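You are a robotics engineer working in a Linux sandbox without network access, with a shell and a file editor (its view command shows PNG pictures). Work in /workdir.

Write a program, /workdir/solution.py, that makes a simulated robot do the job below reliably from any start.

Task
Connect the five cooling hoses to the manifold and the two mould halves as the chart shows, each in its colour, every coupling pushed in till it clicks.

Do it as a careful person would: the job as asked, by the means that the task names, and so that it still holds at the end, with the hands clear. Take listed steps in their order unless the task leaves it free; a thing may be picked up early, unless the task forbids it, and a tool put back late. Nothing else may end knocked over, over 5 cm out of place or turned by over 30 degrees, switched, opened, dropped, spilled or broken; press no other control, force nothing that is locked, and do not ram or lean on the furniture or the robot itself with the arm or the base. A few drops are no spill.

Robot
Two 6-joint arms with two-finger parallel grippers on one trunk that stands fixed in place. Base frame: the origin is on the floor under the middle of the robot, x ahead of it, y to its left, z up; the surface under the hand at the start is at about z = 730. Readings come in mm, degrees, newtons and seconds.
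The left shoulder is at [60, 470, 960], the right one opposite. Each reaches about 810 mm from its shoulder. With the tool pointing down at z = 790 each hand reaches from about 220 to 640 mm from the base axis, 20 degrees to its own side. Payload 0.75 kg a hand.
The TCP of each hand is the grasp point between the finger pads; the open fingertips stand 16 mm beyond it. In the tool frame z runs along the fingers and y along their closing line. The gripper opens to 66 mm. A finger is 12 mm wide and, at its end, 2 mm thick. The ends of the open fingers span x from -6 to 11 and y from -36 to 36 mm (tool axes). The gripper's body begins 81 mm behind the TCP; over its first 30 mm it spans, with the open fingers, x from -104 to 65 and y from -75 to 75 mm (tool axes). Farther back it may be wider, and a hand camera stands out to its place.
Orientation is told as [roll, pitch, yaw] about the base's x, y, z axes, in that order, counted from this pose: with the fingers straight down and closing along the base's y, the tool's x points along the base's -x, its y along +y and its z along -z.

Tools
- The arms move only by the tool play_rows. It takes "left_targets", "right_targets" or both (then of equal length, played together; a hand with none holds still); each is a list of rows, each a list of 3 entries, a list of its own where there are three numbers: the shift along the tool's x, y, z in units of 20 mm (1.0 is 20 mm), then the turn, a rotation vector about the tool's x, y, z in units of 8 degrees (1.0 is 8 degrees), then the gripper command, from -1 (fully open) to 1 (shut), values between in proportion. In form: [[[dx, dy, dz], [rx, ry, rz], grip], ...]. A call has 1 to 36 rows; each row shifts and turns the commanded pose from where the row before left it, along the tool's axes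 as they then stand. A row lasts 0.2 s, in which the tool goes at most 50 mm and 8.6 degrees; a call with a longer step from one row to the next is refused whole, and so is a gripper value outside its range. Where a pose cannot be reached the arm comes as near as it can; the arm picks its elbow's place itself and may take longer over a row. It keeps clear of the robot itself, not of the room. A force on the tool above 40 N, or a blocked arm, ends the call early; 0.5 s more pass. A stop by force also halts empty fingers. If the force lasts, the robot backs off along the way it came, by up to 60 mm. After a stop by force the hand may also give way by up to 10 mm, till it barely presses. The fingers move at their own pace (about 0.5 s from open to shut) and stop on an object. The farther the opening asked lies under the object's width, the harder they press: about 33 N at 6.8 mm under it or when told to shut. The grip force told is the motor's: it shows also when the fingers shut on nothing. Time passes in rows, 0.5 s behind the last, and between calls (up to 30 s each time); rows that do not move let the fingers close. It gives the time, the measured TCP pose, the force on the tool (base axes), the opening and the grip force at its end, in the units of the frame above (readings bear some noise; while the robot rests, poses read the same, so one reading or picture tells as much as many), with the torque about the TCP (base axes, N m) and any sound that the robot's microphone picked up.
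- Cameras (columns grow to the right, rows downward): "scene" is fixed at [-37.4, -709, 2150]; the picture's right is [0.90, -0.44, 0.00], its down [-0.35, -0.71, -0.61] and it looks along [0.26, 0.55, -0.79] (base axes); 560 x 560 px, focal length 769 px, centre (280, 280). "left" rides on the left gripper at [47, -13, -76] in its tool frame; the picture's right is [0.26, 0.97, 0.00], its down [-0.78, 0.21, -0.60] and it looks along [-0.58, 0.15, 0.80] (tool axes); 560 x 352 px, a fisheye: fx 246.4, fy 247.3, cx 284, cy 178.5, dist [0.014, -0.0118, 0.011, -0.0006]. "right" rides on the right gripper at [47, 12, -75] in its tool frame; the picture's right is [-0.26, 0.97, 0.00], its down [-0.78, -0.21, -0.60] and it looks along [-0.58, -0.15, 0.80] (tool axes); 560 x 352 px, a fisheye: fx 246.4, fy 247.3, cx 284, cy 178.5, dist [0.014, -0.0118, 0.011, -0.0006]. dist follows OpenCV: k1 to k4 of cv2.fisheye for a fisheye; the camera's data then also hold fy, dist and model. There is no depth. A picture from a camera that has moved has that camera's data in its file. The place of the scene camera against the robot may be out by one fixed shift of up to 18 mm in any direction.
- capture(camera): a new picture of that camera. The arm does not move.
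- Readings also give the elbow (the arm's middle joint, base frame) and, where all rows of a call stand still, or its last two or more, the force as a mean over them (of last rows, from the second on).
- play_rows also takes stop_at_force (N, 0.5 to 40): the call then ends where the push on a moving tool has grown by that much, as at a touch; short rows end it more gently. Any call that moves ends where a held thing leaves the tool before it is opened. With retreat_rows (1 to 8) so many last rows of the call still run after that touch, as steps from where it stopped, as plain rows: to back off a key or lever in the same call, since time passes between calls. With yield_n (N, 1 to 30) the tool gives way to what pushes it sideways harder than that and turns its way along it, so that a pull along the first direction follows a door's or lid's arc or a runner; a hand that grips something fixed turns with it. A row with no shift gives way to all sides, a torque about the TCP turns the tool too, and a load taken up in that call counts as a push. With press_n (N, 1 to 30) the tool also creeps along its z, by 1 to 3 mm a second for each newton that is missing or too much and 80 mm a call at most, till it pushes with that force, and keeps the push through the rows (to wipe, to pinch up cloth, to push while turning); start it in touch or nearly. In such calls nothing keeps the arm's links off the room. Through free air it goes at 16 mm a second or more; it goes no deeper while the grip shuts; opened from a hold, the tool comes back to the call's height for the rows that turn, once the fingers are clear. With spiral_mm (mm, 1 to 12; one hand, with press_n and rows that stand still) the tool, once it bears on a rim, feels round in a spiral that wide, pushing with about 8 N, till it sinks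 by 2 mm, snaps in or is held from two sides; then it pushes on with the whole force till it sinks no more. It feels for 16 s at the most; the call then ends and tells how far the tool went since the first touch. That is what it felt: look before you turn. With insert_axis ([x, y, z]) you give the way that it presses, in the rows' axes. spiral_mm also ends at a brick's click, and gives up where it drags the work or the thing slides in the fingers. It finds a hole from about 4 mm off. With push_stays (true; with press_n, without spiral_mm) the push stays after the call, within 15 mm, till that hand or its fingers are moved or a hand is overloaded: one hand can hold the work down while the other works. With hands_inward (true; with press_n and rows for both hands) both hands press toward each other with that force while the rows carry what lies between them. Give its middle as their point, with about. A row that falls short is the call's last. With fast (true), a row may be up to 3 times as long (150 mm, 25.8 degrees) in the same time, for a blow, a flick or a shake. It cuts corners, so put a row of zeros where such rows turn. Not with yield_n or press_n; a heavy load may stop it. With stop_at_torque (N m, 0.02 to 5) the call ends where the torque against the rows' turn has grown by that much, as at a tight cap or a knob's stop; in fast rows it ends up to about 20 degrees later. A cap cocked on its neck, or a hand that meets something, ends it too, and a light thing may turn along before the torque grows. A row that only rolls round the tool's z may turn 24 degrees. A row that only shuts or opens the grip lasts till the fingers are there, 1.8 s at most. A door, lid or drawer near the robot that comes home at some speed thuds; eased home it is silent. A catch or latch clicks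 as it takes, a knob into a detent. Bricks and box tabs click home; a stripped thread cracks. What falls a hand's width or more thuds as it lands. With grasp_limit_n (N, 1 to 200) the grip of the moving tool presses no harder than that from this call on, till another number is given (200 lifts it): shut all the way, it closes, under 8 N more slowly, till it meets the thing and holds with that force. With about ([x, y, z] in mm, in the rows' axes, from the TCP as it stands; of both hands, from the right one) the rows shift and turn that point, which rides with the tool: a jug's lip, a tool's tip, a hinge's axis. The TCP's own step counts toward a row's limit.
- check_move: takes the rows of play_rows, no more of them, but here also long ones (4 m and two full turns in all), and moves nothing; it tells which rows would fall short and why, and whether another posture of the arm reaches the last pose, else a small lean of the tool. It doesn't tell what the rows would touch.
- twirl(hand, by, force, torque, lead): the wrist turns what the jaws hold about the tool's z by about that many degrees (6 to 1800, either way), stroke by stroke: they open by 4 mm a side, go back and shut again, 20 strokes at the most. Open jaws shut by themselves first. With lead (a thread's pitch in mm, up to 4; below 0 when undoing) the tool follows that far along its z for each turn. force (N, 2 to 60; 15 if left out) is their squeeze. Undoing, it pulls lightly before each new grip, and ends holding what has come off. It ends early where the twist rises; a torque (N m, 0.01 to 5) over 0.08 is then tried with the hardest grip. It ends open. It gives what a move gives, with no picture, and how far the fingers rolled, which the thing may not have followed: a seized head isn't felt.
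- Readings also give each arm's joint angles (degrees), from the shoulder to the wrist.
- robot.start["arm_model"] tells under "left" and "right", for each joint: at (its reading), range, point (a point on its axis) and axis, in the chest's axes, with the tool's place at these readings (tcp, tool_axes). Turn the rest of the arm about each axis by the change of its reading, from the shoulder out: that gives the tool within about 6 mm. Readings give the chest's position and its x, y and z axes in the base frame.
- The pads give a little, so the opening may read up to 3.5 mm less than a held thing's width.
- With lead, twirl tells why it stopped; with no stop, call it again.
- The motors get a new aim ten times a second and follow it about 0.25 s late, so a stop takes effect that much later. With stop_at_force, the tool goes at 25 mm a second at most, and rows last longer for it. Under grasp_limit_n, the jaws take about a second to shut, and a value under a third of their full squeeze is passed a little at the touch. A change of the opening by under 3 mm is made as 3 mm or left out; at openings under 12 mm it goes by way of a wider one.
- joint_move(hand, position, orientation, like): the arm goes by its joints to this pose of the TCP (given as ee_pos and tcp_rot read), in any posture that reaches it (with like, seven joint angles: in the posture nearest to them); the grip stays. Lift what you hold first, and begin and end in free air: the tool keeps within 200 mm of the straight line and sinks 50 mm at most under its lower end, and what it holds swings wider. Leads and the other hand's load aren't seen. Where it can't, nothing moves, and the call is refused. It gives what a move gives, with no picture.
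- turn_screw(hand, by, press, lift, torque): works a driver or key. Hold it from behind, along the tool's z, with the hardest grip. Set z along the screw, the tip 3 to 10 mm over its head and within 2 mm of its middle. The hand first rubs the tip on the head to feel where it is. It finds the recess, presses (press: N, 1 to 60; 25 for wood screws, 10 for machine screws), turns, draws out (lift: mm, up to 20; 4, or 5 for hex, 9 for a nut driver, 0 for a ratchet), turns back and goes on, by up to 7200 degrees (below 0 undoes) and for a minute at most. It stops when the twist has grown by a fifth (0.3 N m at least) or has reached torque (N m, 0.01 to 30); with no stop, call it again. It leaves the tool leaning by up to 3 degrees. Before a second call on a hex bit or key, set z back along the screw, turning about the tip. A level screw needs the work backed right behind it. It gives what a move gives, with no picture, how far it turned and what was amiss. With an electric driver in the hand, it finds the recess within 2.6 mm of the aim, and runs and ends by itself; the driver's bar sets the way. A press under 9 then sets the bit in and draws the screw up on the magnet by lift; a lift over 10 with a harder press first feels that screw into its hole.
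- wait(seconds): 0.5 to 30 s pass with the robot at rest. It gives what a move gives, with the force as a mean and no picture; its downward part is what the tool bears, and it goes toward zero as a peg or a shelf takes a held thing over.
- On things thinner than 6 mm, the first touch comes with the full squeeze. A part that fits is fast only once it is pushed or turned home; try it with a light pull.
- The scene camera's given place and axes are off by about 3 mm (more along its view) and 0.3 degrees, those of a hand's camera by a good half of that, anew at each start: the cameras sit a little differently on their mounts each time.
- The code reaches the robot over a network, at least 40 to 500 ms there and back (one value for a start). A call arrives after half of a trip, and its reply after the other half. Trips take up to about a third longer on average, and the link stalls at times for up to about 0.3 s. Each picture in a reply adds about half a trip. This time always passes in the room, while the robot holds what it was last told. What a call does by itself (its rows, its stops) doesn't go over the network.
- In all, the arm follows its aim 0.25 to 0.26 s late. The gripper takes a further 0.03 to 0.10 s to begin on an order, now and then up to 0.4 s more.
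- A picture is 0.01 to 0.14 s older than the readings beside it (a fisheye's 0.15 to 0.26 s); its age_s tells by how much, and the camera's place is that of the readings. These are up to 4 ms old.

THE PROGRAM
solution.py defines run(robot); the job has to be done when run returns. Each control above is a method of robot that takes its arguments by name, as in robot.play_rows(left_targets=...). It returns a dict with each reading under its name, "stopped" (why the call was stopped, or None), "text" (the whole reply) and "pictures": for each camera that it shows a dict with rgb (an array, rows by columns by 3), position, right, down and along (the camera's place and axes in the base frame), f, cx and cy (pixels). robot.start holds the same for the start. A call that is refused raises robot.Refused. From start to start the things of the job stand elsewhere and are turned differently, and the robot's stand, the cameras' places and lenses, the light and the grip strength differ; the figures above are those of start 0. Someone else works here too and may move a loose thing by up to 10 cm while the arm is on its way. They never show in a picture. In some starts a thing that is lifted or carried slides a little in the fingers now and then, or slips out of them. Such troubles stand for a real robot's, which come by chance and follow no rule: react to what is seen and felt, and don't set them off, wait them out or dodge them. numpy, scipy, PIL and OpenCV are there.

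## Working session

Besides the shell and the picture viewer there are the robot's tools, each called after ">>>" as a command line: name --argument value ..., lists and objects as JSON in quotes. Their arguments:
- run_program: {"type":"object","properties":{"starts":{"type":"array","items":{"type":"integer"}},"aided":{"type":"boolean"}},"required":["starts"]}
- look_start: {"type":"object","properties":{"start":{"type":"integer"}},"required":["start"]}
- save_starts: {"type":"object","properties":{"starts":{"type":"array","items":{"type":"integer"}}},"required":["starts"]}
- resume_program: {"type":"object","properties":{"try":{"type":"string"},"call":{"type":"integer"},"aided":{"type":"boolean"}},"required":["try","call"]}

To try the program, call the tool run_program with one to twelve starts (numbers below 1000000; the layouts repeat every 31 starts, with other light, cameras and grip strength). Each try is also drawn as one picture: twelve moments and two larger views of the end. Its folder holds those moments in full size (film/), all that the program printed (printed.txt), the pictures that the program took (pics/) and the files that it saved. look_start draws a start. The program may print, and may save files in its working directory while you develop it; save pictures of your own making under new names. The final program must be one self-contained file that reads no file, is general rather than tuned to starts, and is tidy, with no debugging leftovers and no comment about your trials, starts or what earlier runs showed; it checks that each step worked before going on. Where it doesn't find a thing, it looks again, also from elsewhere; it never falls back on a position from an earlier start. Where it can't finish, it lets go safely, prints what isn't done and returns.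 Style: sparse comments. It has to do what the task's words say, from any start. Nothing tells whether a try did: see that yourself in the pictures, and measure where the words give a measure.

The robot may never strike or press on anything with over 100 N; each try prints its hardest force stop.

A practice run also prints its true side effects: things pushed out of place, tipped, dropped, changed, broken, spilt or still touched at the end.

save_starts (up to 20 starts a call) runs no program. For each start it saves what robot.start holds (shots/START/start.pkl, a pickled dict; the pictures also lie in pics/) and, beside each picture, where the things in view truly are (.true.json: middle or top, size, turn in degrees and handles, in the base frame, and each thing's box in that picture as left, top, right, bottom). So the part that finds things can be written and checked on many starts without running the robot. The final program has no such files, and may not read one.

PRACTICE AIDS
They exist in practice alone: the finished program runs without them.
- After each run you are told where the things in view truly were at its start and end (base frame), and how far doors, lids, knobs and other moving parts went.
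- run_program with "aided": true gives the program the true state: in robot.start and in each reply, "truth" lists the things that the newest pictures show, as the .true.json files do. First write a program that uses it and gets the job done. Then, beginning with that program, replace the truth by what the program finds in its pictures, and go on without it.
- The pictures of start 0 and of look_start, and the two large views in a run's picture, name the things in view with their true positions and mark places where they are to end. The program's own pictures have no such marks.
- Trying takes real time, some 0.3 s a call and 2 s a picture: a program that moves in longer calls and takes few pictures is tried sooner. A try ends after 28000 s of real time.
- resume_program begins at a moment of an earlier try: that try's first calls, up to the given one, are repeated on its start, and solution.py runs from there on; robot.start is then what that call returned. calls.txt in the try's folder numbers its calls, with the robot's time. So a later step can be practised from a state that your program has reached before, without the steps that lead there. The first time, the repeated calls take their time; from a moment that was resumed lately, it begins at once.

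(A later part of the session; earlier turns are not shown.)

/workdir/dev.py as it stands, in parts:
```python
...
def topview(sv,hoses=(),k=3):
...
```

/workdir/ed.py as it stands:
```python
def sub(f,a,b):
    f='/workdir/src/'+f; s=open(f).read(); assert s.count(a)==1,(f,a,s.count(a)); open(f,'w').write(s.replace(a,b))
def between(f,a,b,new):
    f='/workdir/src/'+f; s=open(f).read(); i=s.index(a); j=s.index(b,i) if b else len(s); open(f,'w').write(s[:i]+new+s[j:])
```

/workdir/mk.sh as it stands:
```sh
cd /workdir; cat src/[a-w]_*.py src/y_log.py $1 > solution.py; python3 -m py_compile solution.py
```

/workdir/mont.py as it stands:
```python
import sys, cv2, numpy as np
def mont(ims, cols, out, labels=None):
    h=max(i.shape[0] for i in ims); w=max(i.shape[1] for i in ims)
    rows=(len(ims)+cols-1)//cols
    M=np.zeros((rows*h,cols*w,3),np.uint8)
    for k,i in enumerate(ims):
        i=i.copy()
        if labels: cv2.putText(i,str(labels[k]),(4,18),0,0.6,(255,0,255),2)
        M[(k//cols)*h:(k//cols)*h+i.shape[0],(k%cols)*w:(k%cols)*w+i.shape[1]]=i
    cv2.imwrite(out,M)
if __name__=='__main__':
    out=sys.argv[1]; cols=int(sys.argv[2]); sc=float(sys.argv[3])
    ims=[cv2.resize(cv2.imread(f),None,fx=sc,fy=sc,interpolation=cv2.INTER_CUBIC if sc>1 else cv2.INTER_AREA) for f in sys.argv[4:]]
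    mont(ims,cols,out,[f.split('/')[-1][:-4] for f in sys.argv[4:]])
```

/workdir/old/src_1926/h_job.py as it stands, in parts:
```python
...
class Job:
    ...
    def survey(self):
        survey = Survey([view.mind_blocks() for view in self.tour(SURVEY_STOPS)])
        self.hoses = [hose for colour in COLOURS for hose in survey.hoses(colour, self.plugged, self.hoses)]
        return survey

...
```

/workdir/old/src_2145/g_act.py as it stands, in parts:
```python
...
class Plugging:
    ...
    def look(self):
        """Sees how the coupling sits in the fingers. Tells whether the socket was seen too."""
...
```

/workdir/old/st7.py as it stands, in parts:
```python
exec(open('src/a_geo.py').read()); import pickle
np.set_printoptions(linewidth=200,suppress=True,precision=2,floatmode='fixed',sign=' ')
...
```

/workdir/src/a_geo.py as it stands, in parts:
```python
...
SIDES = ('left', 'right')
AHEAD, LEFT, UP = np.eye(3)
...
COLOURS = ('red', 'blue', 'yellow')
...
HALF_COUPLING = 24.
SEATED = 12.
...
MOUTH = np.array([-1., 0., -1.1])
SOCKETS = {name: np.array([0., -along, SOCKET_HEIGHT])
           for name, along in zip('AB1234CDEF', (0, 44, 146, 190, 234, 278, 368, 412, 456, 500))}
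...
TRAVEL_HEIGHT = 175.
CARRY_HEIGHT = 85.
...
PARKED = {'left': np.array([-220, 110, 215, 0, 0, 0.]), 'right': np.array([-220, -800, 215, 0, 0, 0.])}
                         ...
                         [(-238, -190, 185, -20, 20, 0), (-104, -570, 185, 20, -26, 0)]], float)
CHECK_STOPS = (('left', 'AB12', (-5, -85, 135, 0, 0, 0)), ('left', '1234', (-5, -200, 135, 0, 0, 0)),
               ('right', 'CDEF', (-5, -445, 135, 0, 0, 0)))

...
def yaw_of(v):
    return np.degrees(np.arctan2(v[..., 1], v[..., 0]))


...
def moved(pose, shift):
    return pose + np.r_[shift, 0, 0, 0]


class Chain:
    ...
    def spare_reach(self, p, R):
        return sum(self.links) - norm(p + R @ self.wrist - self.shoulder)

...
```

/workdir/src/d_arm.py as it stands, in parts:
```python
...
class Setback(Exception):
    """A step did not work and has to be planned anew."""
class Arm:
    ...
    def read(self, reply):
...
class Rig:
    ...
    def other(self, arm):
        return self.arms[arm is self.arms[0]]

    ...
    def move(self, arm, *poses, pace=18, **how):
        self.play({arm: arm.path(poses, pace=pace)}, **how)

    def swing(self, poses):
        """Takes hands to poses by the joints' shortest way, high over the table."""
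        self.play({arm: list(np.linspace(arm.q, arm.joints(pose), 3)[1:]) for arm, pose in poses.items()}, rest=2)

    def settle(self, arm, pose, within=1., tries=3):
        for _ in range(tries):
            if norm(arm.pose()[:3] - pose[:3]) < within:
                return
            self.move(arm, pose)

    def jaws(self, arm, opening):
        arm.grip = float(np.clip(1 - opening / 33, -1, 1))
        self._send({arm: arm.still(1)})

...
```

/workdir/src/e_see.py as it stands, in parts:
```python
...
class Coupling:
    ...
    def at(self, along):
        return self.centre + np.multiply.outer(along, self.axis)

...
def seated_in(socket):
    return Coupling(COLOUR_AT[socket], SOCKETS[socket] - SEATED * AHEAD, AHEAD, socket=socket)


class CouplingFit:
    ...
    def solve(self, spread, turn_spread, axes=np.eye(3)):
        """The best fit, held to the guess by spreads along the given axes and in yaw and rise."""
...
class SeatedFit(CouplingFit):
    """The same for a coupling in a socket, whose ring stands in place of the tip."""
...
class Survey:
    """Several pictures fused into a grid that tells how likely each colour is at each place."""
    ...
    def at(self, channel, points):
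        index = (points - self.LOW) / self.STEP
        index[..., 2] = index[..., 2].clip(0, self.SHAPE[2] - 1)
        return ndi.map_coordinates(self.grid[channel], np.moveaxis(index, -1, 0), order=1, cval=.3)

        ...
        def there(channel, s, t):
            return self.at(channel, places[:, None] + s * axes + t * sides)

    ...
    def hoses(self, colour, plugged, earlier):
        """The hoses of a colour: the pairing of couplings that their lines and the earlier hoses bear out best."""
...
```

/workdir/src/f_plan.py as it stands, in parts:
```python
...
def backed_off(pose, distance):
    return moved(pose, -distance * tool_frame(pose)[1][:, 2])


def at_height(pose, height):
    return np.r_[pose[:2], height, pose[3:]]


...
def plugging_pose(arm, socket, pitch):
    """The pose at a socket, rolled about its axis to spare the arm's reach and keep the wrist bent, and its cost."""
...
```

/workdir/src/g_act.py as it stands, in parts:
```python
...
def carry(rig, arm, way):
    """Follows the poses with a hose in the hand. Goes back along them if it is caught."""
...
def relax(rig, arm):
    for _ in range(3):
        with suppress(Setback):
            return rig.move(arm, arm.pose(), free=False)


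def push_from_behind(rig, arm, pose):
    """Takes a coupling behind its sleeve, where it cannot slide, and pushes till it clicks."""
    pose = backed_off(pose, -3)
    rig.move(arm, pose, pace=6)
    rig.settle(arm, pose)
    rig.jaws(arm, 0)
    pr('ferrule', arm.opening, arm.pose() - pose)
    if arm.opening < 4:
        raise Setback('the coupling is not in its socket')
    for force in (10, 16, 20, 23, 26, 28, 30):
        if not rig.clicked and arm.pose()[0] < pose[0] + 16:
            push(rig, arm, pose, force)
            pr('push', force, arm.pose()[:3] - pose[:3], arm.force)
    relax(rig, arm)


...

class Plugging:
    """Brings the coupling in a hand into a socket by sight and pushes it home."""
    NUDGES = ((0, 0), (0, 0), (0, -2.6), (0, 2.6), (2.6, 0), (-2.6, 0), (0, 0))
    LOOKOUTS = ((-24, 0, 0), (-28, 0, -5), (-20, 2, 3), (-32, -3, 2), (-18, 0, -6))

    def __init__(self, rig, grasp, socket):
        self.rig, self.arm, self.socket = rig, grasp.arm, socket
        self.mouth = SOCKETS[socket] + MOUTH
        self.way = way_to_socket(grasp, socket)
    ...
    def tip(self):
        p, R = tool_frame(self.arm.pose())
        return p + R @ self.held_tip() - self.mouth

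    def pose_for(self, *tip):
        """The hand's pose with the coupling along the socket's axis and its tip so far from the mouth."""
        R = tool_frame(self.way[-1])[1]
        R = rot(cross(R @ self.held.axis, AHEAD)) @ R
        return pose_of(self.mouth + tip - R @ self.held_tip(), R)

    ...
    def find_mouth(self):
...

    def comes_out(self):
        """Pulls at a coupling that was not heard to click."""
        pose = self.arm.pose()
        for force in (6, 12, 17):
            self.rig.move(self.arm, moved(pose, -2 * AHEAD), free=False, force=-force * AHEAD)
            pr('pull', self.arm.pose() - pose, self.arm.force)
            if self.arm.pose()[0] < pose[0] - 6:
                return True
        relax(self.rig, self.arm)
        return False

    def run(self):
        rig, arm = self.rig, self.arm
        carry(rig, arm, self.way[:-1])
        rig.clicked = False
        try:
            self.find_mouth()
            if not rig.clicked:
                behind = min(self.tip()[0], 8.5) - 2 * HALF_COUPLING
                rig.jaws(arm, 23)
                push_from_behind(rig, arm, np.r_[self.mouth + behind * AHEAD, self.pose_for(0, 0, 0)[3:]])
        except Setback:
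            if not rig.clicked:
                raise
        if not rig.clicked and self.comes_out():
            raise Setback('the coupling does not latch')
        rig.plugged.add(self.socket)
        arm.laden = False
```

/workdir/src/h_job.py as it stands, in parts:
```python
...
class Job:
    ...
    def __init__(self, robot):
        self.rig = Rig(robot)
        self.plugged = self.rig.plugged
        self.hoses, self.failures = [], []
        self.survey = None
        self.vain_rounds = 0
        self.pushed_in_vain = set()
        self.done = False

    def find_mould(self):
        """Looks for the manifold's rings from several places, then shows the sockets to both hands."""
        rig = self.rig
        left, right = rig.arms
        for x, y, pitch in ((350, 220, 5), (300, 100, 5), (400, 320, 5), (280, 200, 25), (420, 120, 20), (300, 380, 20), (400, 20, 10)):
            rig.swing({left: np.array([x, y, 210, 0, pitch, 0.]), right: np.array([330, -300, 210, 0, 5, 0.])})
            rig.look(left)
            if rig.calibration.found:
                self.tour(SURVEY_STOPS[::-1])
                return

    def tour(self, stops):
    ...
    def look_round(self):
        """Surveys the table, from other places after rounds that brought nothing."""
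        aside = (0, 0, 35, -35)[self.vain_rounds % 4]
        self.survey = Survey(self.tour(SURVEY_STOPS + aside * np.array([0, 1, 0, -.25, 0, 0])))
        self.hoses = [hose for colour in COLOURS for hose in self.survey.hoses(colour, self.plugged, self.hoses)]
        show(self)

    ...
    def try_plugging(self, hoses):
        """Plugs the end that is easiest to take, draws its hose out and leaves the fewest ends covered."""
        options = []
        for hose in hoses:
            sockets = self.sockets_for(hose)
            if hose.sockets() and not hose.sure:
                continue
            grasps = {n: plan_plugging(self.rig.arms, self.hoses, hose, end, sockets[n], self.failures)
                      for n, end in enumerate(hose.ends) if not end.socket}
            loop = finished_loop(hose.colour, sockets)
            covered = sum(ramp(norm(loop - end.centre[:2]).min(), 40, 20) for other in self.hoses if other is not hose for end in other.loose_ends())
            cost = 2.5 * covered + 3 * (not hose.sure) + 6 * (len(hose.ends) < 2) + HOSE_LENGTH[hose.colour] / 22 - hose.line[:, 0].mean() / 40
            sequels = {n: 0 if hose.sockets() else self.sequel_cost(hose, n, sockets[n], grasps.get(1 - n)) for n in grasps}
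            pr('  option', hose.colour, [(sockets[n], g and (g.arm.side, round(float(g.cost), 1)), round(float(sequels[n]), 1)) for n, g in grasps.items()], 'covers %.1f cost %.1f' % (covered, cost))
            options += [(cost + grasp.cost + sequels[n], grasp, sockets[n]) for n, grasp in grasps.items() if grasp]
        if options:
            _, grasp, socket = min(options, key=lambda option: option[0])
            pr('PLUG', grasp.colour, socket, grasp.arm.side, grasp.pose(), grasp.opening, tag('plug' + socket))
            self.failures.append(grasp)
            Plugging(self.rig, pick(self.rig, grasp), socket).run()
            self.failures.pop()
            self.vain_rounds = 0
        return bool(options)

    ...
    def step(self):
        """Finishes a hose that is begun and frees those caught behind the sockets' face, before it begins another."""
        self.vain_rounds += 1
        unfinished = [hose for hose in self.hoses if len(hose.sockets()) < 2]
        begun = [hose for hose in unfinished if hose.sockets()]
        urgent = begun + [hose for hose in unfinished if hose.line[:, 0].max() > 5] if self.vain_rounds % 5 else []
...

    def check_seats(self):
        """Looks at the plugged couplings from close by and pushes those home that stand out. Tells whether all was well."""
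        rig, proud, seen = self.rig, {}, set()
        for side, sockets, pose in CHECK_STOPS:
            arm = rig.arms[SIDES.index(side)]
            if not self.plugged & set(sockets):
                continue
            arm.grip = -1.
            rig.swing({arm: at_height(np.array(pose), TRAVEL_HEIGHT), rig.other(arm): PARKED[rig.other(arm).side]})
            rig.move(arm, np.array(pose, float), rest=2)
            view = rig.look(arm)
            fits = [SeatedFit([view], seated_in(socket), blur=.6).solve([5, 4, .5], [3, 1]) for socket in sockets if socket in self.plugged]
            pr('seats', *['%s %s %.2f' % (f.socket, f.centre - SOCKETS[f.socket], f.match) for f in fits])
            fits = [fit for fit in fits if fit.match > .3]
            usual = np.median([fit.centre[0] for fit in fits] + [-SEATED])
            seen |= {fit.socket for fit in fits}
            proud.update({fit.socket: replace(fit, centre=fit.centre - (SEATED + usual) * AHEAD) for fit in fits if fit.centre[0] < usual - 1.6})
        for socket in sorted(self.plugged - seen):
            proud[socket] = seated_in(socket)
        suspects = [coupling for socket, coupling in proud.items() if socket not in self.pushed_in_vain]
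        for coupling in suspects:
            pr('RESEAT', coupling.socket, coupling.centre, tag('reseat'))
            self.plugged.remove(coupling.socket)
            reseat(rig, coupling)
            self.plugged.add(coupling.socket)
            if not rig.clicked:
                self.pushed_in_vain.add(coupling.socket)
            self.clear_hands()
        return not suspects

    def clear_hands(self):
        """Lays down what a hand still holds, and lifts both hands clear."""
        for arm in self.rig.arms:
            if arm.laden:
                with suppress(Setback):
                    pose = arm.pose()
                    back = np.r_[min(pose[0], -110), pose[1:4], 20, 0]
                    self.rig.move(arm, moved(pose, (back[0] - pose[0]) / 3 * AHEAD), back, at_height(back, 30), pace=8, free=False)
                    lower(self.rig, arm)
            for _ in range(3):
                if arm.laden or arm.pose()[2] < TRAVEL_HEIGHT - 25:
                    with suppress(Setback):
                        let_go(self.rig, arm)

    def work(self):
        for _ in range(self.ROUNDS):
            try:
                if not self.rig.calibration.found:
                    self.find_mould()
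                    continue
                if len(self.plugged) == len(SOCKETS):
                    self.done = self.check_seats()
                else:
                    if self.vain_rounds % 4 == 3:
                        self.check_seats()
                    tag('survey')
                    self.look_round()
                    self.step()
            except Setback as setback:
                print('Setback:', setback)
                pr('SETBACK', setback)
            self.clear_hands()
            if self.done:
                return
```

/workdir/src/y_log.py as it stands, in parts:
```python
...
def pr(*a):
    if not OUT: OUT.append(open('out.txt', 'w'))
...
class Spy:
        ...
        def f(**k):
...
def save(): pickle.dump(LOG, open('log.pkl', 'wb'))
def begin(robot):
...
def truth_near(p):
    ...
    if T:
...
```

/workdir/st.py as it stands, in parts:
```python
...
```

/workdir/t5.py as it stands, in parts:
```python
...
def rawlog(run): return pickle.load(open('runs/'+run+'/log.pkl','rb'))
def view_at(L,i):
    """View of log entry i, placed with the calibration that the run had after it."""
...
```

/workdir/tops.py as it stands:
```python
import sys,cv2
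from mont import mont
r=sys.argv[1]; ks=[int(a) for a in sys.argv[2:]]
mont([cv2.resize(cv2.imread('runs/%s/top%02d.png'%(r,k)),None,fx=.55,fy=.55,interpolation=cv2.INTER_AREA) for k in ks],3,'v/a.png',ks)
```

```bash
cd /workdir && cat > /tmp/e4.py <<'EOF'
from ed import *
between('g_act.py', "def push_from_behind", "class Plugging:", '''def comes_out(rig, arm):
    """Pulls lightly at a coupling that was not heard to click."""
    pose = arm.pose()
    for force in (6, 10, 13):
        rig.move(arm, moved(pose, -2 * AHEAD), free=False, force=-force * AHEAD)
        pr('pull', arm.pose() - pose, arm.force)
        if arm.pose()[0] < pose[0] - 6:
            return True
    relax(rig, arm)
    return False


def push_from_behind(rig, arm, socket, pose):
    """Takes a coupling behind its sleeve, where it cannot slide, and pushes till it clicks. Tells whether it was there."""
    pose = backed_off(pose, -3)
    rig.move(arm, pose, pace=6)
    rig.settle(arm, pose)
    rig.jaws(arm, 0)
    pr('ferrule', arm.opening, arm.pose() - pose)
    if arm.opening < 4:
        return False
    for force in (10, 16, 20, 23, 26, 28, 30):
        if not rig.clicked and arm.pose()[0] < pose[0] + 16:
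            push(rig, arm, pose, force)
            pr('push', force, arm.pose()[:3] - pose[:3], arm.force)
    relax(rig, arm)
    if not rig.clicked and comes_out(rig, arm):
        rig.plugged.remove(socket)
        arm.laden = True
        raise Setback('the coupling does not latch')
    return True


def reseat(rig, coupling):
    """Pushes a coupling home that stands out of its socket. Tells whether it was there."""
    options = [(*plugging_pose(arm, coupling.socket, 20), arm) for arm in rig.arms]
    pose, _, arm = min(options, key=lambda option: option[1] + 100 * (option[2].spare_reach(option[0]) < 10))
    pose[0], pose[2] = coupling.centre[0] - HALF_COUPLING - 1, pose[2] + MOUTH[2]
    arm.grip, rig.clicked = 1 - 23 / 33, False
    rig.swing({arm: at_height(backed_off(pose, 55), TRAVEL_HEIGHT), rig.other(arm): PARKED[rig.other(arm).side]})
    rig.move(arm, backed_off(pose, 55), rest=2)
    seen = SeatedFit([rig.look(arm)], coupling, blur=.6).solve([4, 4, .5], [3, 1])
    pr('reseat', coupling.socket, seen.centre - SOCKETS[coupling.socket], seen.match, truth_near(seen.centre))
    if seen.match > .3:
        pose[:2] = seen.at(-HALF_COUPLING - 1)[:2]
    rig.move(arm, backed_off(pose, 20))
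    return push_from_behind(rig, arm, coupling.socket, pose)


''')
between('g_act.py', "    def comes_out(self):", None, '''    def run(self):
        rig, arm = self.rig, self.arm
        carry(rig, arm, self.way[:-1])
        rig.clicked = False
        try:
            self.find_mouth()
        except Setback:
            if not rig.clicked:
                raise
        rig.plugged.add(self.socket)
        arm.laden = False
        if not rig.clicked:
            behind = min(self.tip()[0], 8.5) - 2 * HALF_COUPLING
            rig.jaws(arm, 23)
            if not push_from_behind(rig, arm, self.socket, np.r_[self.mouth + behind * AHEAD, self.pose_for(0, 0, 0)[3:]]):
                raise Setback('the fingers missed the coupling in its socket')
''')
between('h_job.py', "    def check_seats(self):", "    def clear_hands", '''    def look_at_seats(self):
        """The plugged couplings that stand farther out than their neighbours or are not seen, and the sockets of the latter."""
        rig, proud, unseen = self.rig, {}, set(self.plugged)
        for side, sockets, pose in CHECK_STOPS:
            arm, sockets = rig.arms[SIDES.index(side)], self.plugged & set(sockets)
            if sockets:
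                arm.grip = -1.
                rig.swing({arm: at_height(pose, TRAVEL_HEIGHT), rig.other(arm): PARKED[rig.other(arm).side]})
                rig.move(arm, pose, rest=2)
                view = rig.look(arm)
                fits = [SeatedFit([view], seated_in(socket), blur=.6).solve([5, 4, .5], [3, 1]) for socket in sorted(sockets)]
                pr('seats', *['%s %s %.2f' % (f.socket, f.centre - SOCKETS[f.socket], f.match) for f in fits])
                fits = [fit for fit in fits if fit.match > .3]
                usual = np.median([fit.centre[0] for fit in fits] + [-SEATED])
                unseen -= {fit.socket for fit in fits}
                proud.update({fit.socket: fit for fit in fits if fit.centre[0] < usual - 1.6})
        return [*proud.values(), *map(seated_in, sorted(unseen))], unseen

    def check_seats(self):
        """Pushes doubtful couplings home again. Tells whether there were none."""
        doubtful, unseen = self.look_at_seats()
        doubtful = [coupling for coupling in doubtful if coupling.socket not in self.pull_tested]
        for coupling in doubtful:
            pr('RESEAT', coupling.socket, coupling.centre, tag('reseat'))
            if not reseat(self.rig, coupling):
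                self.plugged -= unseen & {coupling.socket}
            elif not self.rig.clicked:
                self.pull_tested.add(coupling.socket)
            self.clear_hands()
        return not doubtful

''')
sub('h_job.py', "self.pushed_in_vain = set()", "self.pull_tested = set()")
sub('h_job.py', "            self.failures.pop()\n", "            self.failures.pop()\n            self.pull_tested.clear()\n")
sub('a_geo.py', """CHECK_STOPS = (('left', 'AB12', (-5, -85, 135, 0, 0, 0)), ('left', '1234', (-5, -200, 135, 0, 0, 0)),
               ('right', 'CDEF', (-5, -445, 135, 0, 0, 0)))""", """CHECK_STOPS = [(side, sockets, np.array([-5, y, 135, 0, 0, 0.]))
               for side, sockets, y in (('left', 'AB1', -60), ('left', '1234', -200), ('right', 'CDEF', -445))]""")
between('h_job.py', "    def work(self):", None, '''    def work(self):
        """Works by rounds till all couplings are seen to be home, and tells whether they are."""
        troubled = False
        for _ in range(self.ROUNDS):
            try:
                if not self.rig.calibration.found:
                    self.find_mould()
                    continue
                if troubled or self.vain_rounds % 4 == 3 or self.all_plugged():
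                    troubled = False
                    if self.check_seats() and self.all_plugged():
                        self.tour([PARKED.values()], look=False)
                        return True
                if not self.all_plugged():
                    tag('survey')
                    self.look_round()
                    self.step()
            except Setback as setback:
                print('Setback:', setback)
                pr('SETBACK', setback)
                troubled = not troubled and self.rig.strained
            self.clear_hands()
        return False
''')
# simpler: trouble = any setback after something was taken
sub('h_job.py', "                troubled = not troubled and self.rig.strained\n", "                troubled = any(arm.pose()[2] < CARRY_HEIGHT + 20 and arm.grip > 0 for arm in self.rig.arms)\n")
sub('h_job.py', "                        self.tour([PARKED.values()], look=False)\n", "                        self.rig.swing({arm: PARKED[arm.side] for arm in self.rig.arms})\n")
sub('h_job.py', "        self.done = False\n", "")
sub('h_job.py', "    def find_mould(self):", "    def all_plugged(self):\n        return len(self.plugged) == len(SOCKETS)\n\n    def find_mould(self):")
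EOF
python3 /tmp/e4.py && cat > src/z_r2.py <<'EOF'
_enter, _push = Plugging.enter, push
def half(self, across):
    global push
    if len(self.rig.plugged) in (1, 7) and not STATE.get(len(self.rig.plugged)):
        push = lambda rig, arm, pose, force: _push(rig, arm, pose, min(force, 11))
        ok = _enter(self, across); push = _push
        if ok: STATE[len(self.rig.plugged)] = 1; self.rig.clicked = True; pr('LEFT HALF IN')
        return ok
    return _enter(self, across)
Plugging.enter = half
def run(robot):
    job = begin(robot); job.ROUNDS = 20
    try:
        pr('END', job.work(), sorted(job.plugged))
    except Exception: pr(traceback.format_exc())
    finally: save()
EOF
sed -i 's/        job.work()\n//' src/z_run.py; cat > src/z_run.py <<'EOF'
def run(robot):
    job = begin(robot); job.ROUNDS = 22
    try:
        pr('END', job.work(), sorted(job.plugged))
    except Exception: pr(traceback.format_exc())
    finally: save()
EOF
cat > t4.py <<'EOF'
# offline planning: t4.py run:surveytag ...
exec(open('t5.py').read().split("if __name__")[0])
def tag(n): return ''
def show(j): pass
class Done(Exception): pass
def pick(rig,g): raise Done
_L={}
def mkjob(run,tg):
    if run not in _L: _L.clear(); _L[run]=rawlog(run)
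    L=_L[run]; idx=[i for i,e in enumerate(L) if e[0]=='capture' and e[3]['tag']=='survey_'+tg][:8]
    class R: start=L[0][2]
    job=Job(R); vars(job.rig.calibration).update(L[min(idx[-1]+1,len(L)-1)][3]['cal'])
    job.plugged|=L[idx[0]][3]['job']['plugged']; job.vain_rounds=L[idx[0]][3]['job']['vain_rounds']
    job.survey=Survey([view_at(L,i) for i in idx]); job.hoses=[h for c in COLOURS for h in job.survey.hoses(c,job.plugged,[])]
    for h in job.hoses:
        if len(h.sockets())<2: pr('  ', h.colour, h.sure, *['%s %.0f m%.2f' % (e.socket or e.centre, yaw_of(e.axis), e.match) for e in h.ends], h.line[-1] if len(h.ends) < 2 else '')
    return job
if __name__=='__main__':
  ims=[]
  for a in sys.argv[1:]:
    print('==',a); job=mkjob(*a.split(':')); t=time.time()
    try: print(job.step())
    except Done: pass
    print('time %.1f'%(time.time()-t)); ims.append(cv2.resize(topview(job.survey,job.hoses),None,fx=.6,fy=.6,interpolation=cv2.INTER_AREA))
  mont(ims,3,'v/a.png',sys.argv[1:])
EOF
python3 t4.py 019_start1:1 019_start1:8 019_start1:11 019_start7:1 019_start7:8 019_start7:11 015_start0:2 015_start22:1 015_start15:1
```

```text
== 019_start1:1
   red True [-112.  -503.9    8.4] -91 m1.06 [-106.1  -37.7    9.3] 89 m1.06 
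   red True [-148.8 -411.1    8.1] -87 m1.06 [-164.6   53.2    9.3] 92 m1.06 
   blue True [-152.6 -583.5    9.4] -87 m1.06 [-178.3 -118.1    9.1] 93 m0.97 
   blue True [-223.5 -409.5    8.6] -92 m1.05 [-209.8   54.2    9.5] 87 m0.89 
   yellow True [ -32.2 -465.7    8.8] -86 m1.07 [ -58.2 -169.6    8.9] 94 m1.06 
  option red [('F', ('right', 4.1), 0.0), ('4', ('left', 1.1), 3.8)] covers 1.0 cost 24.3
  option red [('3', ('left', 6.1), 1.3), ('B', ('left', 1.2), 0.0)] covers 2.0 cost 28.0
  option blue [('C', ('left', 6.5), 2.0), ('2', ('left', 2.4), 0.0)] covers 1.0 cost 25.7
  option blue [('1', ('left', 1.1), 2.4), ('A', ('left', 1.2), 0.0)] covers 2.0 cost 29.6
  option yellow [('E', ('left', 9.6), 0.0), ('D', ('left', 5.5), 3.9)] covers 1.1 cost 15.4
PLUG yellow D left [ -58.3 -174.4   10.8   94.4   21.1  -14. ] 30.0 
time 5.0
== 019_start1:8
   red True F 0 m1.00 [-145.9 -145.1    8.4] 74 m0.93 
   yellow True [ -32.2 -465.4    8.9] -86 m1.07 [ -57.6 -170.5    9.4] 94 m0.52 
  option red [('4', None, 0.0)] covers 0.3 cost 23.3
SHIFT red 1 left False [-156.8 -186.4    7.1  -98.    12.     0. ] 17.0 by [-157.2 -188.9   85.   -98.    20.     0. ] to [-210. -250.   30.  -83.   20.    0.] 
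time 1.1
== 019_start1:11
   yellow True [ -32.2 -465.3    9. ] -86 m1.07 [ -58.  -170.3    9.4] 95 m0.68 
  option yellow [('E', ('left', 9.3), 4.0), ('D', None, 3.9)] covers 0.0 cost 12.5
PLUG yellow E left [ -33.1 -460.5   10.9  -86.    22.4   14. ] 30.0 
time 0.3
== 019_start7:1
   red True [-36.5 -16.3  12. ] 90 m1.06 [ -34.3 -485.5    9.6] -85 m0.49 
   red True [-118.7   -4.5   12.2] 88 m1.06 [-132.6 -468.6   10. ] -92 m1.05 
   blue True [-226.5  -18.7   12.1] 90 m1.05 [-217.7 -483.5    5.1] -89 m0.64 
   blue True [-188.1   14.9   12.6] 90 m1.05 [-177.2 -449.1    5.9] -89 m0.52 
   yellow True [-85.1 -74.5  12.3] 88 m1.06 [ -91.6 -372.1   11.5] -91 m1.06 
  option red [('4', ('left', 3.1), 5.0), ('F', ('right', 3.6), 0.0)] covers 2.0 cost 25.0
  option red [('B', ('left', 1.1), 0.0), ('3', ('left', 3.1), 3.5)] covers 1.1 cost 25.1
  option blue [('2', ('left', 1.1), 0.2), ('C', ('right', 4.7), 0.0)] covers 1.0 cost 27.2
  option blue [('A', ('left', 1.1), 0.0), ('1', ('left', 1.5), 3.7)] covers 2.0 cost 28.7
  option yellow [('D', ('left', 6.8), 2.1), ('E', ('left', 11.0), 0.0)] covers 1.6 cost 17.6
PLUG red B left [-118.8   -8.4   11.9   87.5   21.3    0. ] 30.0 
time 3.0
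== 019_start7:8
   blue True [-226.9  -17.6   11.2] 89 m1.06 [-219.5 -482.4    8.4] -89 m1.06 
   yellow True [-83.5 -75.5  10.5] 84 m1.06 [ -88.8 -371.9    9.3] -87 m1.04 
  option blue [('2', ('left', 1.1), 0.2), ('C', ('right', 4.8), 0.0)] covers 1.0 cost 27.2
  option yellow [('D', ('left', 7.6), 2.1), ('E', ('left', 11.2), 4.0)] covers 0.0 cost 13.6
PLUG yellow D left [-83.9 -79.5  10.2  84.2  22.9   0. ] 30.0 
time 1.1
== 019_start7:11
   yellow True [-83.6 -75.3  10.5] 84 m1.06 [ -89.3 -372.7   10.1] -86 m1.06 
  option yellow [('D', ('left', 7.6), 6.1), ('E', None, 4.0)] covers 0.0 cost 13.7
PLUG yellow D left [-84.  -79.3  10.1  84.4  24.3   0. ] 30.0 
time 0.5
== 015_start0:2
   red True [-146.6 -333.7   10.1] -97 m1.06 [-36.7 115.3  10.4] 69 m0.90 
   red True [-174.2 -460.    11.3] -82 m1.06 [-70.3 -32.2  11.3] 52 m1.06 
   blue True [-195.3  -16.    10.8] 83 m1.06 [-199.3 -481.    11.1] -89 m1.05 
   blue True [-216.9   91.7   10. ] 89 m1.05 [-221.3 -372.5   10.3] -90 m1.03 
   yellow True [-166.1 -420.8   10.6] -73 m1.07 [-191.4 -130.6   11. ] 80 m1.06 
  option red [('3', ('left', 1.2), 0.7), ('B', ('left', 1.6), 1.5)] covers 2.0 cost 26.7
  option red [('F', ('right', 3.1), 0.0), ('4', ('left', 6.5), 3.6)] covers 2.4 cost 29.4
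  option blue [('2', ('left', 2.8), 0.6), ('C', ('right', 5.7), 0.0)] covers 1.0 cost 27.0
  option blue [('A', ('left', 1.2), 4.0), ('1', None, 1.5)] covers 2.2 cost 30.1
  option yellow [('E', None, 0.0), ('D', ('left', 6.8), 4.2)] covers 0.0 cost 16.3
PLUG yellow D left [-192.1 -134.4   10.7   80.4   18.2    0. ] 30.0 
time 2.1
== 015_start22:1
   red True [ -99.  -554.4    9.7] -92 m1.06 [-31.1 -94.1   8. ] 82 m1.06 
   red True [-66.   23.6   7.4] 79 m1.06 [-134.1 -438.9    8.5] -98 m1.06 
   blue True [-163.  -572.4    9.1] -90 m1.06 [-165.6 -105.     9.8] 91 m0.96 
   blue True [-224.4 -355.1    9.1] -100 m1.06 [-142.8  104.5    7.3] 79 m1.03 
   yellow True [ -75.5 -120.1    8.6] 93 m1.07 [  52.7 -325.4   10. ]
SHIFT yellow 1 left False [ -37.4 -286.2   12.7  -46.1   20.2    0. ] 22.0 by [-150.2 -204.8   85.   -46.1   20.     0. ] to [-195.  -250.    30.   -91.1   20.     0. ] 
time 0.8
== 015_start15:1
   red True [-165.4   93.9    8.8] 115 m1.06 [ -63. -321.    4.]
   red True [ -58.6 -456.3    9.5] -90 m1.06 [-62.8   7.6   9.2] 90 m1.06 
   blue True [-109.2 -598.3    9.1] -83 m1.06 [-166.7 -136.5    8.4] 94 m1.06 
   blue True [-216.8 -394.2   10. ] -93 m1.06 [-194.2   70.3    8.3] 87 m1.06 
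   yellow True [ -85.9 -365.2   10.5] -91 m1.07 [-81.2 -69.9  10.4] 89 m1.06 
  option red [('B', ('left', 1.2), 6.1)] covers 1.1 cost 30.0
  option red [('F', None, 0.0), ('4', ('left', 2.9), 9.0)] covers 1.0 cost 23.1
  option blue [('C', ('right', 4.9), 2.7), ('2', ('left', 1.1), 0.0)] covers 1.0 cost 25.1
  option blue [('1', ('left', 1.1), 2.4), ('A', ('left', 1.2), 0.0)] covers 2.0 cost 29.3
  option yellow [('E', ('left', 11.4), 0.0), ('D', None, 2.1)] covers 1.0 cost 15.9
PLUG blue 2 left [-166.4 -140.3    8.1   94.    20.4    0. ] 30.0 
time 3.7
```

```bash
cd /workdir && python3 - <<'EOF'
from ed import *
sub('h_job.py', "cost + grasp.cost + sequels[n]", "cost + .4 * grasp.cost + sequels[n]")
EOF
sh mk.sh src/z_r2.py
```

```text
(no output)
```

>>> run_program --starts '[24,0]' --aided true

```text
start 24: the program ran to its end; ended at 1112 s after 724 calls; force stops 0; side effects: none; picture: runs/020_start24/film.png
truly, at the start (base frame, mm): blue hose middle [225.0, 192.0, 734.0]; blue hose coupling middle [223.0, 427.0, 738.0], turned -179.0 degrees; blue hose coupling middle [230.0, -41.0, 738.0], turned 1.0 degrees; blue hose middle [289.0, 69.0, 734.0]; blue hose coupling middle [287.0, 304.0, 738.0], turned -179.0 degrees; blue hose coupling middle [293.0, -164.0, 738.0], turned 1.0 degrees; red hose middle [346.0, 277.0, 735.0]; red hose coupling middle [384.0, 508.0, 738.0], turned 171.0 degrees; red hose coupling middle [313.0, 45.0, 738.0], turned -9.0 degrees; red hose middle [431.0, 143.0, 735.0]; red hose coupling middle [424.0, 375.0, 738.0], turned -170.0 degrees; red hose coupling middle [397.0, -87.0, 738.0], turned -14.0 degrees; yellow hose middle [404.0, 150.0, 738.0]; yellow hose coupling middle [372.0, 296.0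, 738.0], turned -167.0 degrees; yellow hose coupling middle [446.0, 7.0, 738.0], turned 16.0 degrees; green riser block middle [270.0, -345.0, 755.0], turned -90.0 degrees
truly, at the end (base frame, mm): blue hose middle [326.0, 295.0, 760.0]; blue hose coupling middle [447.0, 372.0, 775.0], turned -83.0 degrees; blue hose coupling middle [447.0, 226.0, 775.0], turned -87.0 degrees; blue hose middle [329.0, 91.0, 761.0]; blue hose coupling middle [447.0, 182.0, 775.0], turned -92.0 degrees; blue hose coupling middle [447.0, 5.0, 775.0], turned -91.0 degrees; red hose middle [344.0, 196.0, 759.0]; red hose coupling middle [447.0, 327.0, 775.0], turned -80.0 degrees; red hose coupling middle [447.0, 137.0, 774.0], turned 103.0 degrees; red hose middle [339.0, -3.0, 754.0]; red hose coupling middle [447.0, 95.0, 775.0], turned -93.0 degrees; red hose coupling middle [447.0, -127.0, 775.0], turned 92.0 degrees; yellow hose middle [361.0, -66.0, 773.0]; yellow hose coupling middle [447.0, -39.0, 775.0], turned 89.0 degrees; yellow hose coupling middle [440.0, -85.0, 776.0], turned 92.0 degrees; green riser block middle [270.0, -345.0, 755.0], turned -90.0 degrees
Setback: the coupling does not latch

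start 0: the program ran to its end; ended at 1102 s after 623 calls; force stops 0; side effects: ch blue0 b on the floor; ch blue1 b on the floor; ch red3 b on the floor; picture: runs/020_start0/film.png
truly, at the start (base frame, mm): blue hose middle [287.0, 231.0, 734.0]; blue hose coupling middle [290.0, 465.0, 738.0], turned 179.0 degrees; blue hose coupling middle [286.0, -3.0, 738.0], turned 0.0 degrees; blue hose middle [311.0, 121.0, 734.0]; blue hose coupling middle [315.0, 355.0, 738.0], turned 180.0 degrees; blue hose coupling middle [311.0, -113.0, 738.0], turned 0.0 degrees; red hose middle [404.0, 266.0, 735.0]; red hose coupling middle [474.0, 488.0, 738.0], turned 157.0 degrees; red hose coupling middle [364.0, 36.0, 738.0], turned -8.0 degrees; red hose middle [489.0, 193.0, 741.0]; red hose coupling middle [662.0, 286.0, 795.0], turned 94.0 degrees; red hose coupling middle [429.0, -7.0, 738.0], turned 4.0 degrees; yellow hose middle [411.0, 174.0, 741.0]; yellow hose coupling middle [351.0, 310.0, 738.0], turned -155.0 degrees; yellow hose coupling middle [472.0, 38.0, 738.0], turned 23.0 degrees; green riser block middle [320.0, -345.0, 755.0], turned -90.0 degrees
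truly, at the end (base frame, mm): blue hose middle [189.0, 368.0, 19.0]; blue hose coupling middle [119.0, 149.0, 55.0], turned 10.0 degrees; blue hose coupling middle [271.0, 585.0, 9.0], turned 139.0 degrees; blue hose middle [187.0, 301.0, 24.0]; blue hose coupling middle [146.0, 75.0, 54.0], turned 165.0 degrees; blue hose coupling middle [260.0, 521.0, 9.0], turned -17.0 degrees; red hose middle [367.0, 197.0, 745.0]; red hose coupling middle [496.0, 328.0, 775.0], turned 87.0 degrees; red hose coupling middle [424.0, 11.0, 738.0], turned -128.0 degrees; red hose middle [176.0, 175.0, 40.0]; red hose coupling middle [374.0, 77.0, 9.0], turned -131.0 degrees; yellow hose middle [414.0, -59.0, 772.0]; yellow hose coupling middle [497.0, -84.0, 775.0], turned -88.0 degrees; green riser block middle [410.0, -345.0, 755.0], turned -90.0 degrees; green riser block middle [320.0, -345.0, 755.0], turned -90.0 degrees; silver core plate middle [500.0, -426.0, 739.0], turned -90.0 degrees
Setback: the hose is caught
Setback: the coupling does not latch
Setback: the coupling slipped out
```

```bash
cd /workdir; python3 st.py 020_start24 020_start0; for r in 020_start24 020_start0; do grep -E "SETBACK|SHIFT|END|PLUG|RESEAT|seats|HALF|reseat|Error" runs/$r/out.txt | sed 's/  */ /g;s/\[ /[/g' | cut -c1-170; echo; done; python3 tops.py 020_start0 1 2 3 4 5 6 7 8 9 10 11 12
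```

```text
== 020_start24
28 y D l: |T(1,0,0) 6:5.1 10:5.9 14:6.4 |T(-4,-4,-3) 6:-1.1 10:2.7 14:4.0 17:5.3 20:5.8 SNAP 23:10.4
87 y E r: |T(2,-1,1) 6:5.9 10:7.3 14:9.8 17:10.0 20:10.5 23:10.7
138 r 3 l: |T(2,-1,-0) 6:3.9 10:7.6 14:8.3 17:9.2 20:9.7 23:10.3 F9 10:2.6 SNAP 16:7.8
194 r B l: |T(1,2,-1) 6:4.0 10:8.0 14:8.5 17:9.5 20:10.1 23:10.7 F5 10:-1.3 16:-0.9 20:-0.4 23:0.5 SNAP 26:5.7
251 r F r: |T(0,2,0) 6:2.4 10:7.6 14:8.8 17:9.5 SNAP 20:14.0
297 r 4 l: |T(-1,-1,-0) 6:-1.2 10:-1.1 |T(0,-2,-0) 6:0.1 10:0.2 |T(1,0,-2) 6:3.1 10:5.7 14:9.7 17:10.8 SNAP 20:14.8
368 b 2 l: |T(2,-2,-0) 6:5.3 10:8.5 14:9.1 17:10.0 20:11.3 23:14.1 F8 10:-0.2 16:-0.1 20:0.1 23:0.6 26:1.4 28:2.6 30:4.1 ! the coupling does not latch
443 b C r: |T(1,2,0) 6:4.4 10:8.5 14:10.1 17:10.6 SNAP 20:15.4
490 b 2 l: |T(2,-1,-1) 6:3.8 10:4.5 14:4.6 |T(2,0,0) 6:3.6 10:5.2 14:5.6 17:7.0 20:7.2 23:7.4
555 b A l: |T(-2,0,-2) 6:-2.3 10:-2.2 |T(2,1,1) 6:4.4 10:8.0 14:9.1 17:10.3 20:12.7 23:17.6 F9 10:1.6 SNAP 16:6.7
657 b 1 l: |T(2,0,-1) 6:5.0 10:8.1 14:9.6 17:10.2 20:11.2 SNAP 23:15.3 F6 10:2.1 16:3.6 SNAP 20:8.2
== 020_start0
62 r B l: |T(2,-1,-1) 6:5.4 10:8.5 14:9.0 17:9.4 20:10.4 23:11.2 F9 10:0.8 16:2.1 SNAP 20:6.2
151 r 3 l: |T(2,0,1) 6:5.1 10:6.8 14:7.2 17:7.2 20:7.3 23:7.3
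234 y D l: |T(3,-1,-1) 6:4.9 10:8.3 14:8.9 17:10.6 20:11.1 23:13.2 F6 10:0.4 SNAP 16:2.7
288 y E l: |T(-3,-4,-1) 6:-2.8 10:-2.9 |T(2,-1,1) 6:2.4 10:5.3 14:8.5 17:10.5 20:11.5 SNAP 23:15.8
346 r 4 l: |T(2,0,-0) 6:4.3 10:7.1 14:9.9 17:10.7 20:11.8 23:14.6 F8 10:-0.2 16:0.2 20:0.9 23:1.4 26:1.6 28:1.7 30:3.3 ! the coupling does not latch
 F0

28 PLUG yellow D left [-88.4 -81.6 12.8 102. 21.2 -7. ] 30.0 cpu 17
87 PLUG yellow E right [-32. -554.5 4.5 -25. 11.1 7. ] 25.0 cpu 32
124 LEFT HALF IN
138 PLUG red 3 left [-142.7 -322.4 7.6 -99.2 21.7 0. ] 30.0 cpu 47
194 PLUG red B left [-116.3 106.9 9.8 59.7 19.9 0. ] 30.0 cpu 57
251 PLUG red F right [-64.9 -547.3 11. -97.7 21.2 14. ] 30.0 cpu 68
297 PLUG red 4 left [-80.3 -154.6 9.4 58.7 22.5 0. ] 30.0 cpu 78
368 PLUG blue 2 left [-169.1 -74.5 9.5 88.4 22.4 0. ] 30.0 cpu 89
415 SETBACK the coupling does not latch
425 seats B [-14.2 -1.8 -0.1] 1.06
428 seats 3 [-13.9 -1.9 0.1] 1.06 4 [-13.4 -0.5 0.1] 1.06
431 seats D [-12.1 1.3 0. ] 0.83 E [-12.6 -0.7 0.4] 1.01 F [-11.9 0.7 0. ] 1.06
443 PLUG blue C right [-185.2 -575.7 9.4 -84.6 19.8 0. ] 30.0 cpu 99
490 PLUG blue 2 left [-95.9 -101.8 11.9 41.6 10.8 7. ] 25.0 cpu 109
541 LEFT HALF IN
555 PLUG blue A left [-235.7 47.3 12.1 88.8 20.6 20. ] 30.0 cpu 117
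622 SHIFT blue 1 left True [-242. -334.9 10.3 -94.7 0. -26. ] 30.0 by [-218. -336.9 85. -94.7 0. 0. ] to [-210. -370. 30. -124.7 0. 0. ] cpu 127
657 PLUG blue 1 left [-207.3 -359.2 8.9 -93.2 20.3 -7. ] 30.0 cpu 135
696 seats 1 [-13.3 -1. 0. ] 1.05 A [-13.2 0.2 -0.2] 1.05 B [-13.5 -1.1 -0.1] 1.06
699 seats 1 [-12.7 0.4 -0.1] 1.05 2 [-20.2 0.4 -0.1] 1.05 3 [-13.2 -1.1 0.1] 1.06 4 [-13. 0.4 0.1] 1.06
702 seats C [-12.1 1.2 -0.2] 1.05 D [-12. 1.4 0. ] 0.94 E [-12.6 -0.7 0.5] 1.06 F [-11.9 0.7 0.1] 1.06
702 RESEAT 2 [-20.2 -189.6 45.9] cpu 137
705 reseat 2 [-19.8 0.5 0.1] 0.5533359972333116 TRUE [-1.4 2.6 -3.1] tilt 94
717 seats 1 [-13.2 -1. 0. ] 1.05 A [-13.3 0.3 -0.2] 1.05 B [-13.6 -1.2 -0.1] 1.06
720 seats 1 [-13. 0.2 -0.1] 1.05 2 [-13.1 0.2 -0.1] 1.05 3 [-13.5 -1.2 0.1] 1.06 4 [-13.2 0.4 0.1] 1.06
723 seats C [-11.9 1.4 -0.2] 1.05 D [-11.7 1.5 0.1] 0.94 E [-12.3 -0.6 0.5] 1.06 F [-11.6 0.7 0.1] 1.06
724 END True ['1', '2', '3', '4', 'A', 'B', 'C', 'D', 'E', 'F']

26 SHIFT red 1 left False [-42.9 -144.4 7.7 46.9 20. 0. ] 22.0 by [-173.9 -253. 85. 46.9 20. 0. ] to [-180. -235. 30. 76.9 20. 0. ] cpu 13
48 SETBACK the hose is caught
62 PLUG red B left [-36.9 109.5 12.5 65.7 18.2 -7. ] 30.0 cpu 28
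118 SHIFT red 1 left True [-140.8 -361.2 13.5 -83.3 19.5 26. ] 30.0 by [-165.5 -345.6 85. -83.3 20. 0. ] to [-165. -400. 30. -83.3 20. 0. ] cpu 46
151 PLUG red 3 left [-167.5 -398.9 10.8 -83.6 20.9 0. ] 30.0 cpu 64
184 LEFT HALF IN
198 SHIFT red 1 left False [-25.1 -125.2 8.8 36.5 18.9 -13. ] 22.0 by [-189.5 -203.7 85. 36.5 20. 0. ] to [-150. -160. 30. 81.5 20. 0. ] cpu 85
234 PLUG yellow D left [-181.6 -78.7 10.7 86.8 22. 0. ] 25.0 cpu 111
288 PLUG yellow E left [-283.3 -429.4 2.2 -157.1 16.8 0. ] 30.0 cpu 125
346 PLUG red 4 left [-122.1 -8.1 11.1 78. 20. 0. ] 30.0 cpu 138
392 SETBACK the coupling does not latch
402 seats B [-12.8 -0.7 -0.1] 1.06
405 seats 3 [-13.1 4.1 -0.3] 0.02
408 seats D [-11.7 0.8 0.2] 1.06 E [-11.8 -1.4 0.4] 1.06
408 RESEAT 3 [-12. -234. 46.] cpu 140
411 reseat 3 [-14.7 1.6 -0.1] 0.036058497388190364 TRUE [-135.5 -37.9 -25.1] tilt 92
428 PLUG red F right [-127.3 -419.9 22.3 -71.9 20.2 7. ] 30.0 cpu 150
448 SETBACK the coupling slipped out
458 seats B [-13.6 -0.9 -0. ] 1.06
461 seats D [-12.7 -0.1 0.2] 1.06 E [-12.8 -2.1 0.2] 1.06
473 SHIFT red 1 left False [-34.4 -295.6 7.8 -29.6 21.2 0. ] 22.0 by [-131.9 -259.1 85. -29.6 20. 0. ] to [-135. -265. 30. -44.6 20. 0. ] cpu 158
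500 seats B [-13.4 -0.4 -0. ] 1.06
503 seats D [-12.4 -0.7 0.1] 1.06 E [-12.6 -2.7 0.3] 1.06
554 seats B [-13.1 -0.5 0. ] 1.06
557 seats D [-11.8 -0.6 0.2] 1.06 E [-11.9 -2.8 0.3] 1.06
608 seats B [-13.2 -0.4 -0. ] 1.06
611 seats D [-11.5 -0.6 0.2] 1.06 E [-11.6 -2.8 0.3] 1.06
623 END False ['B', 'D', 'E']
```

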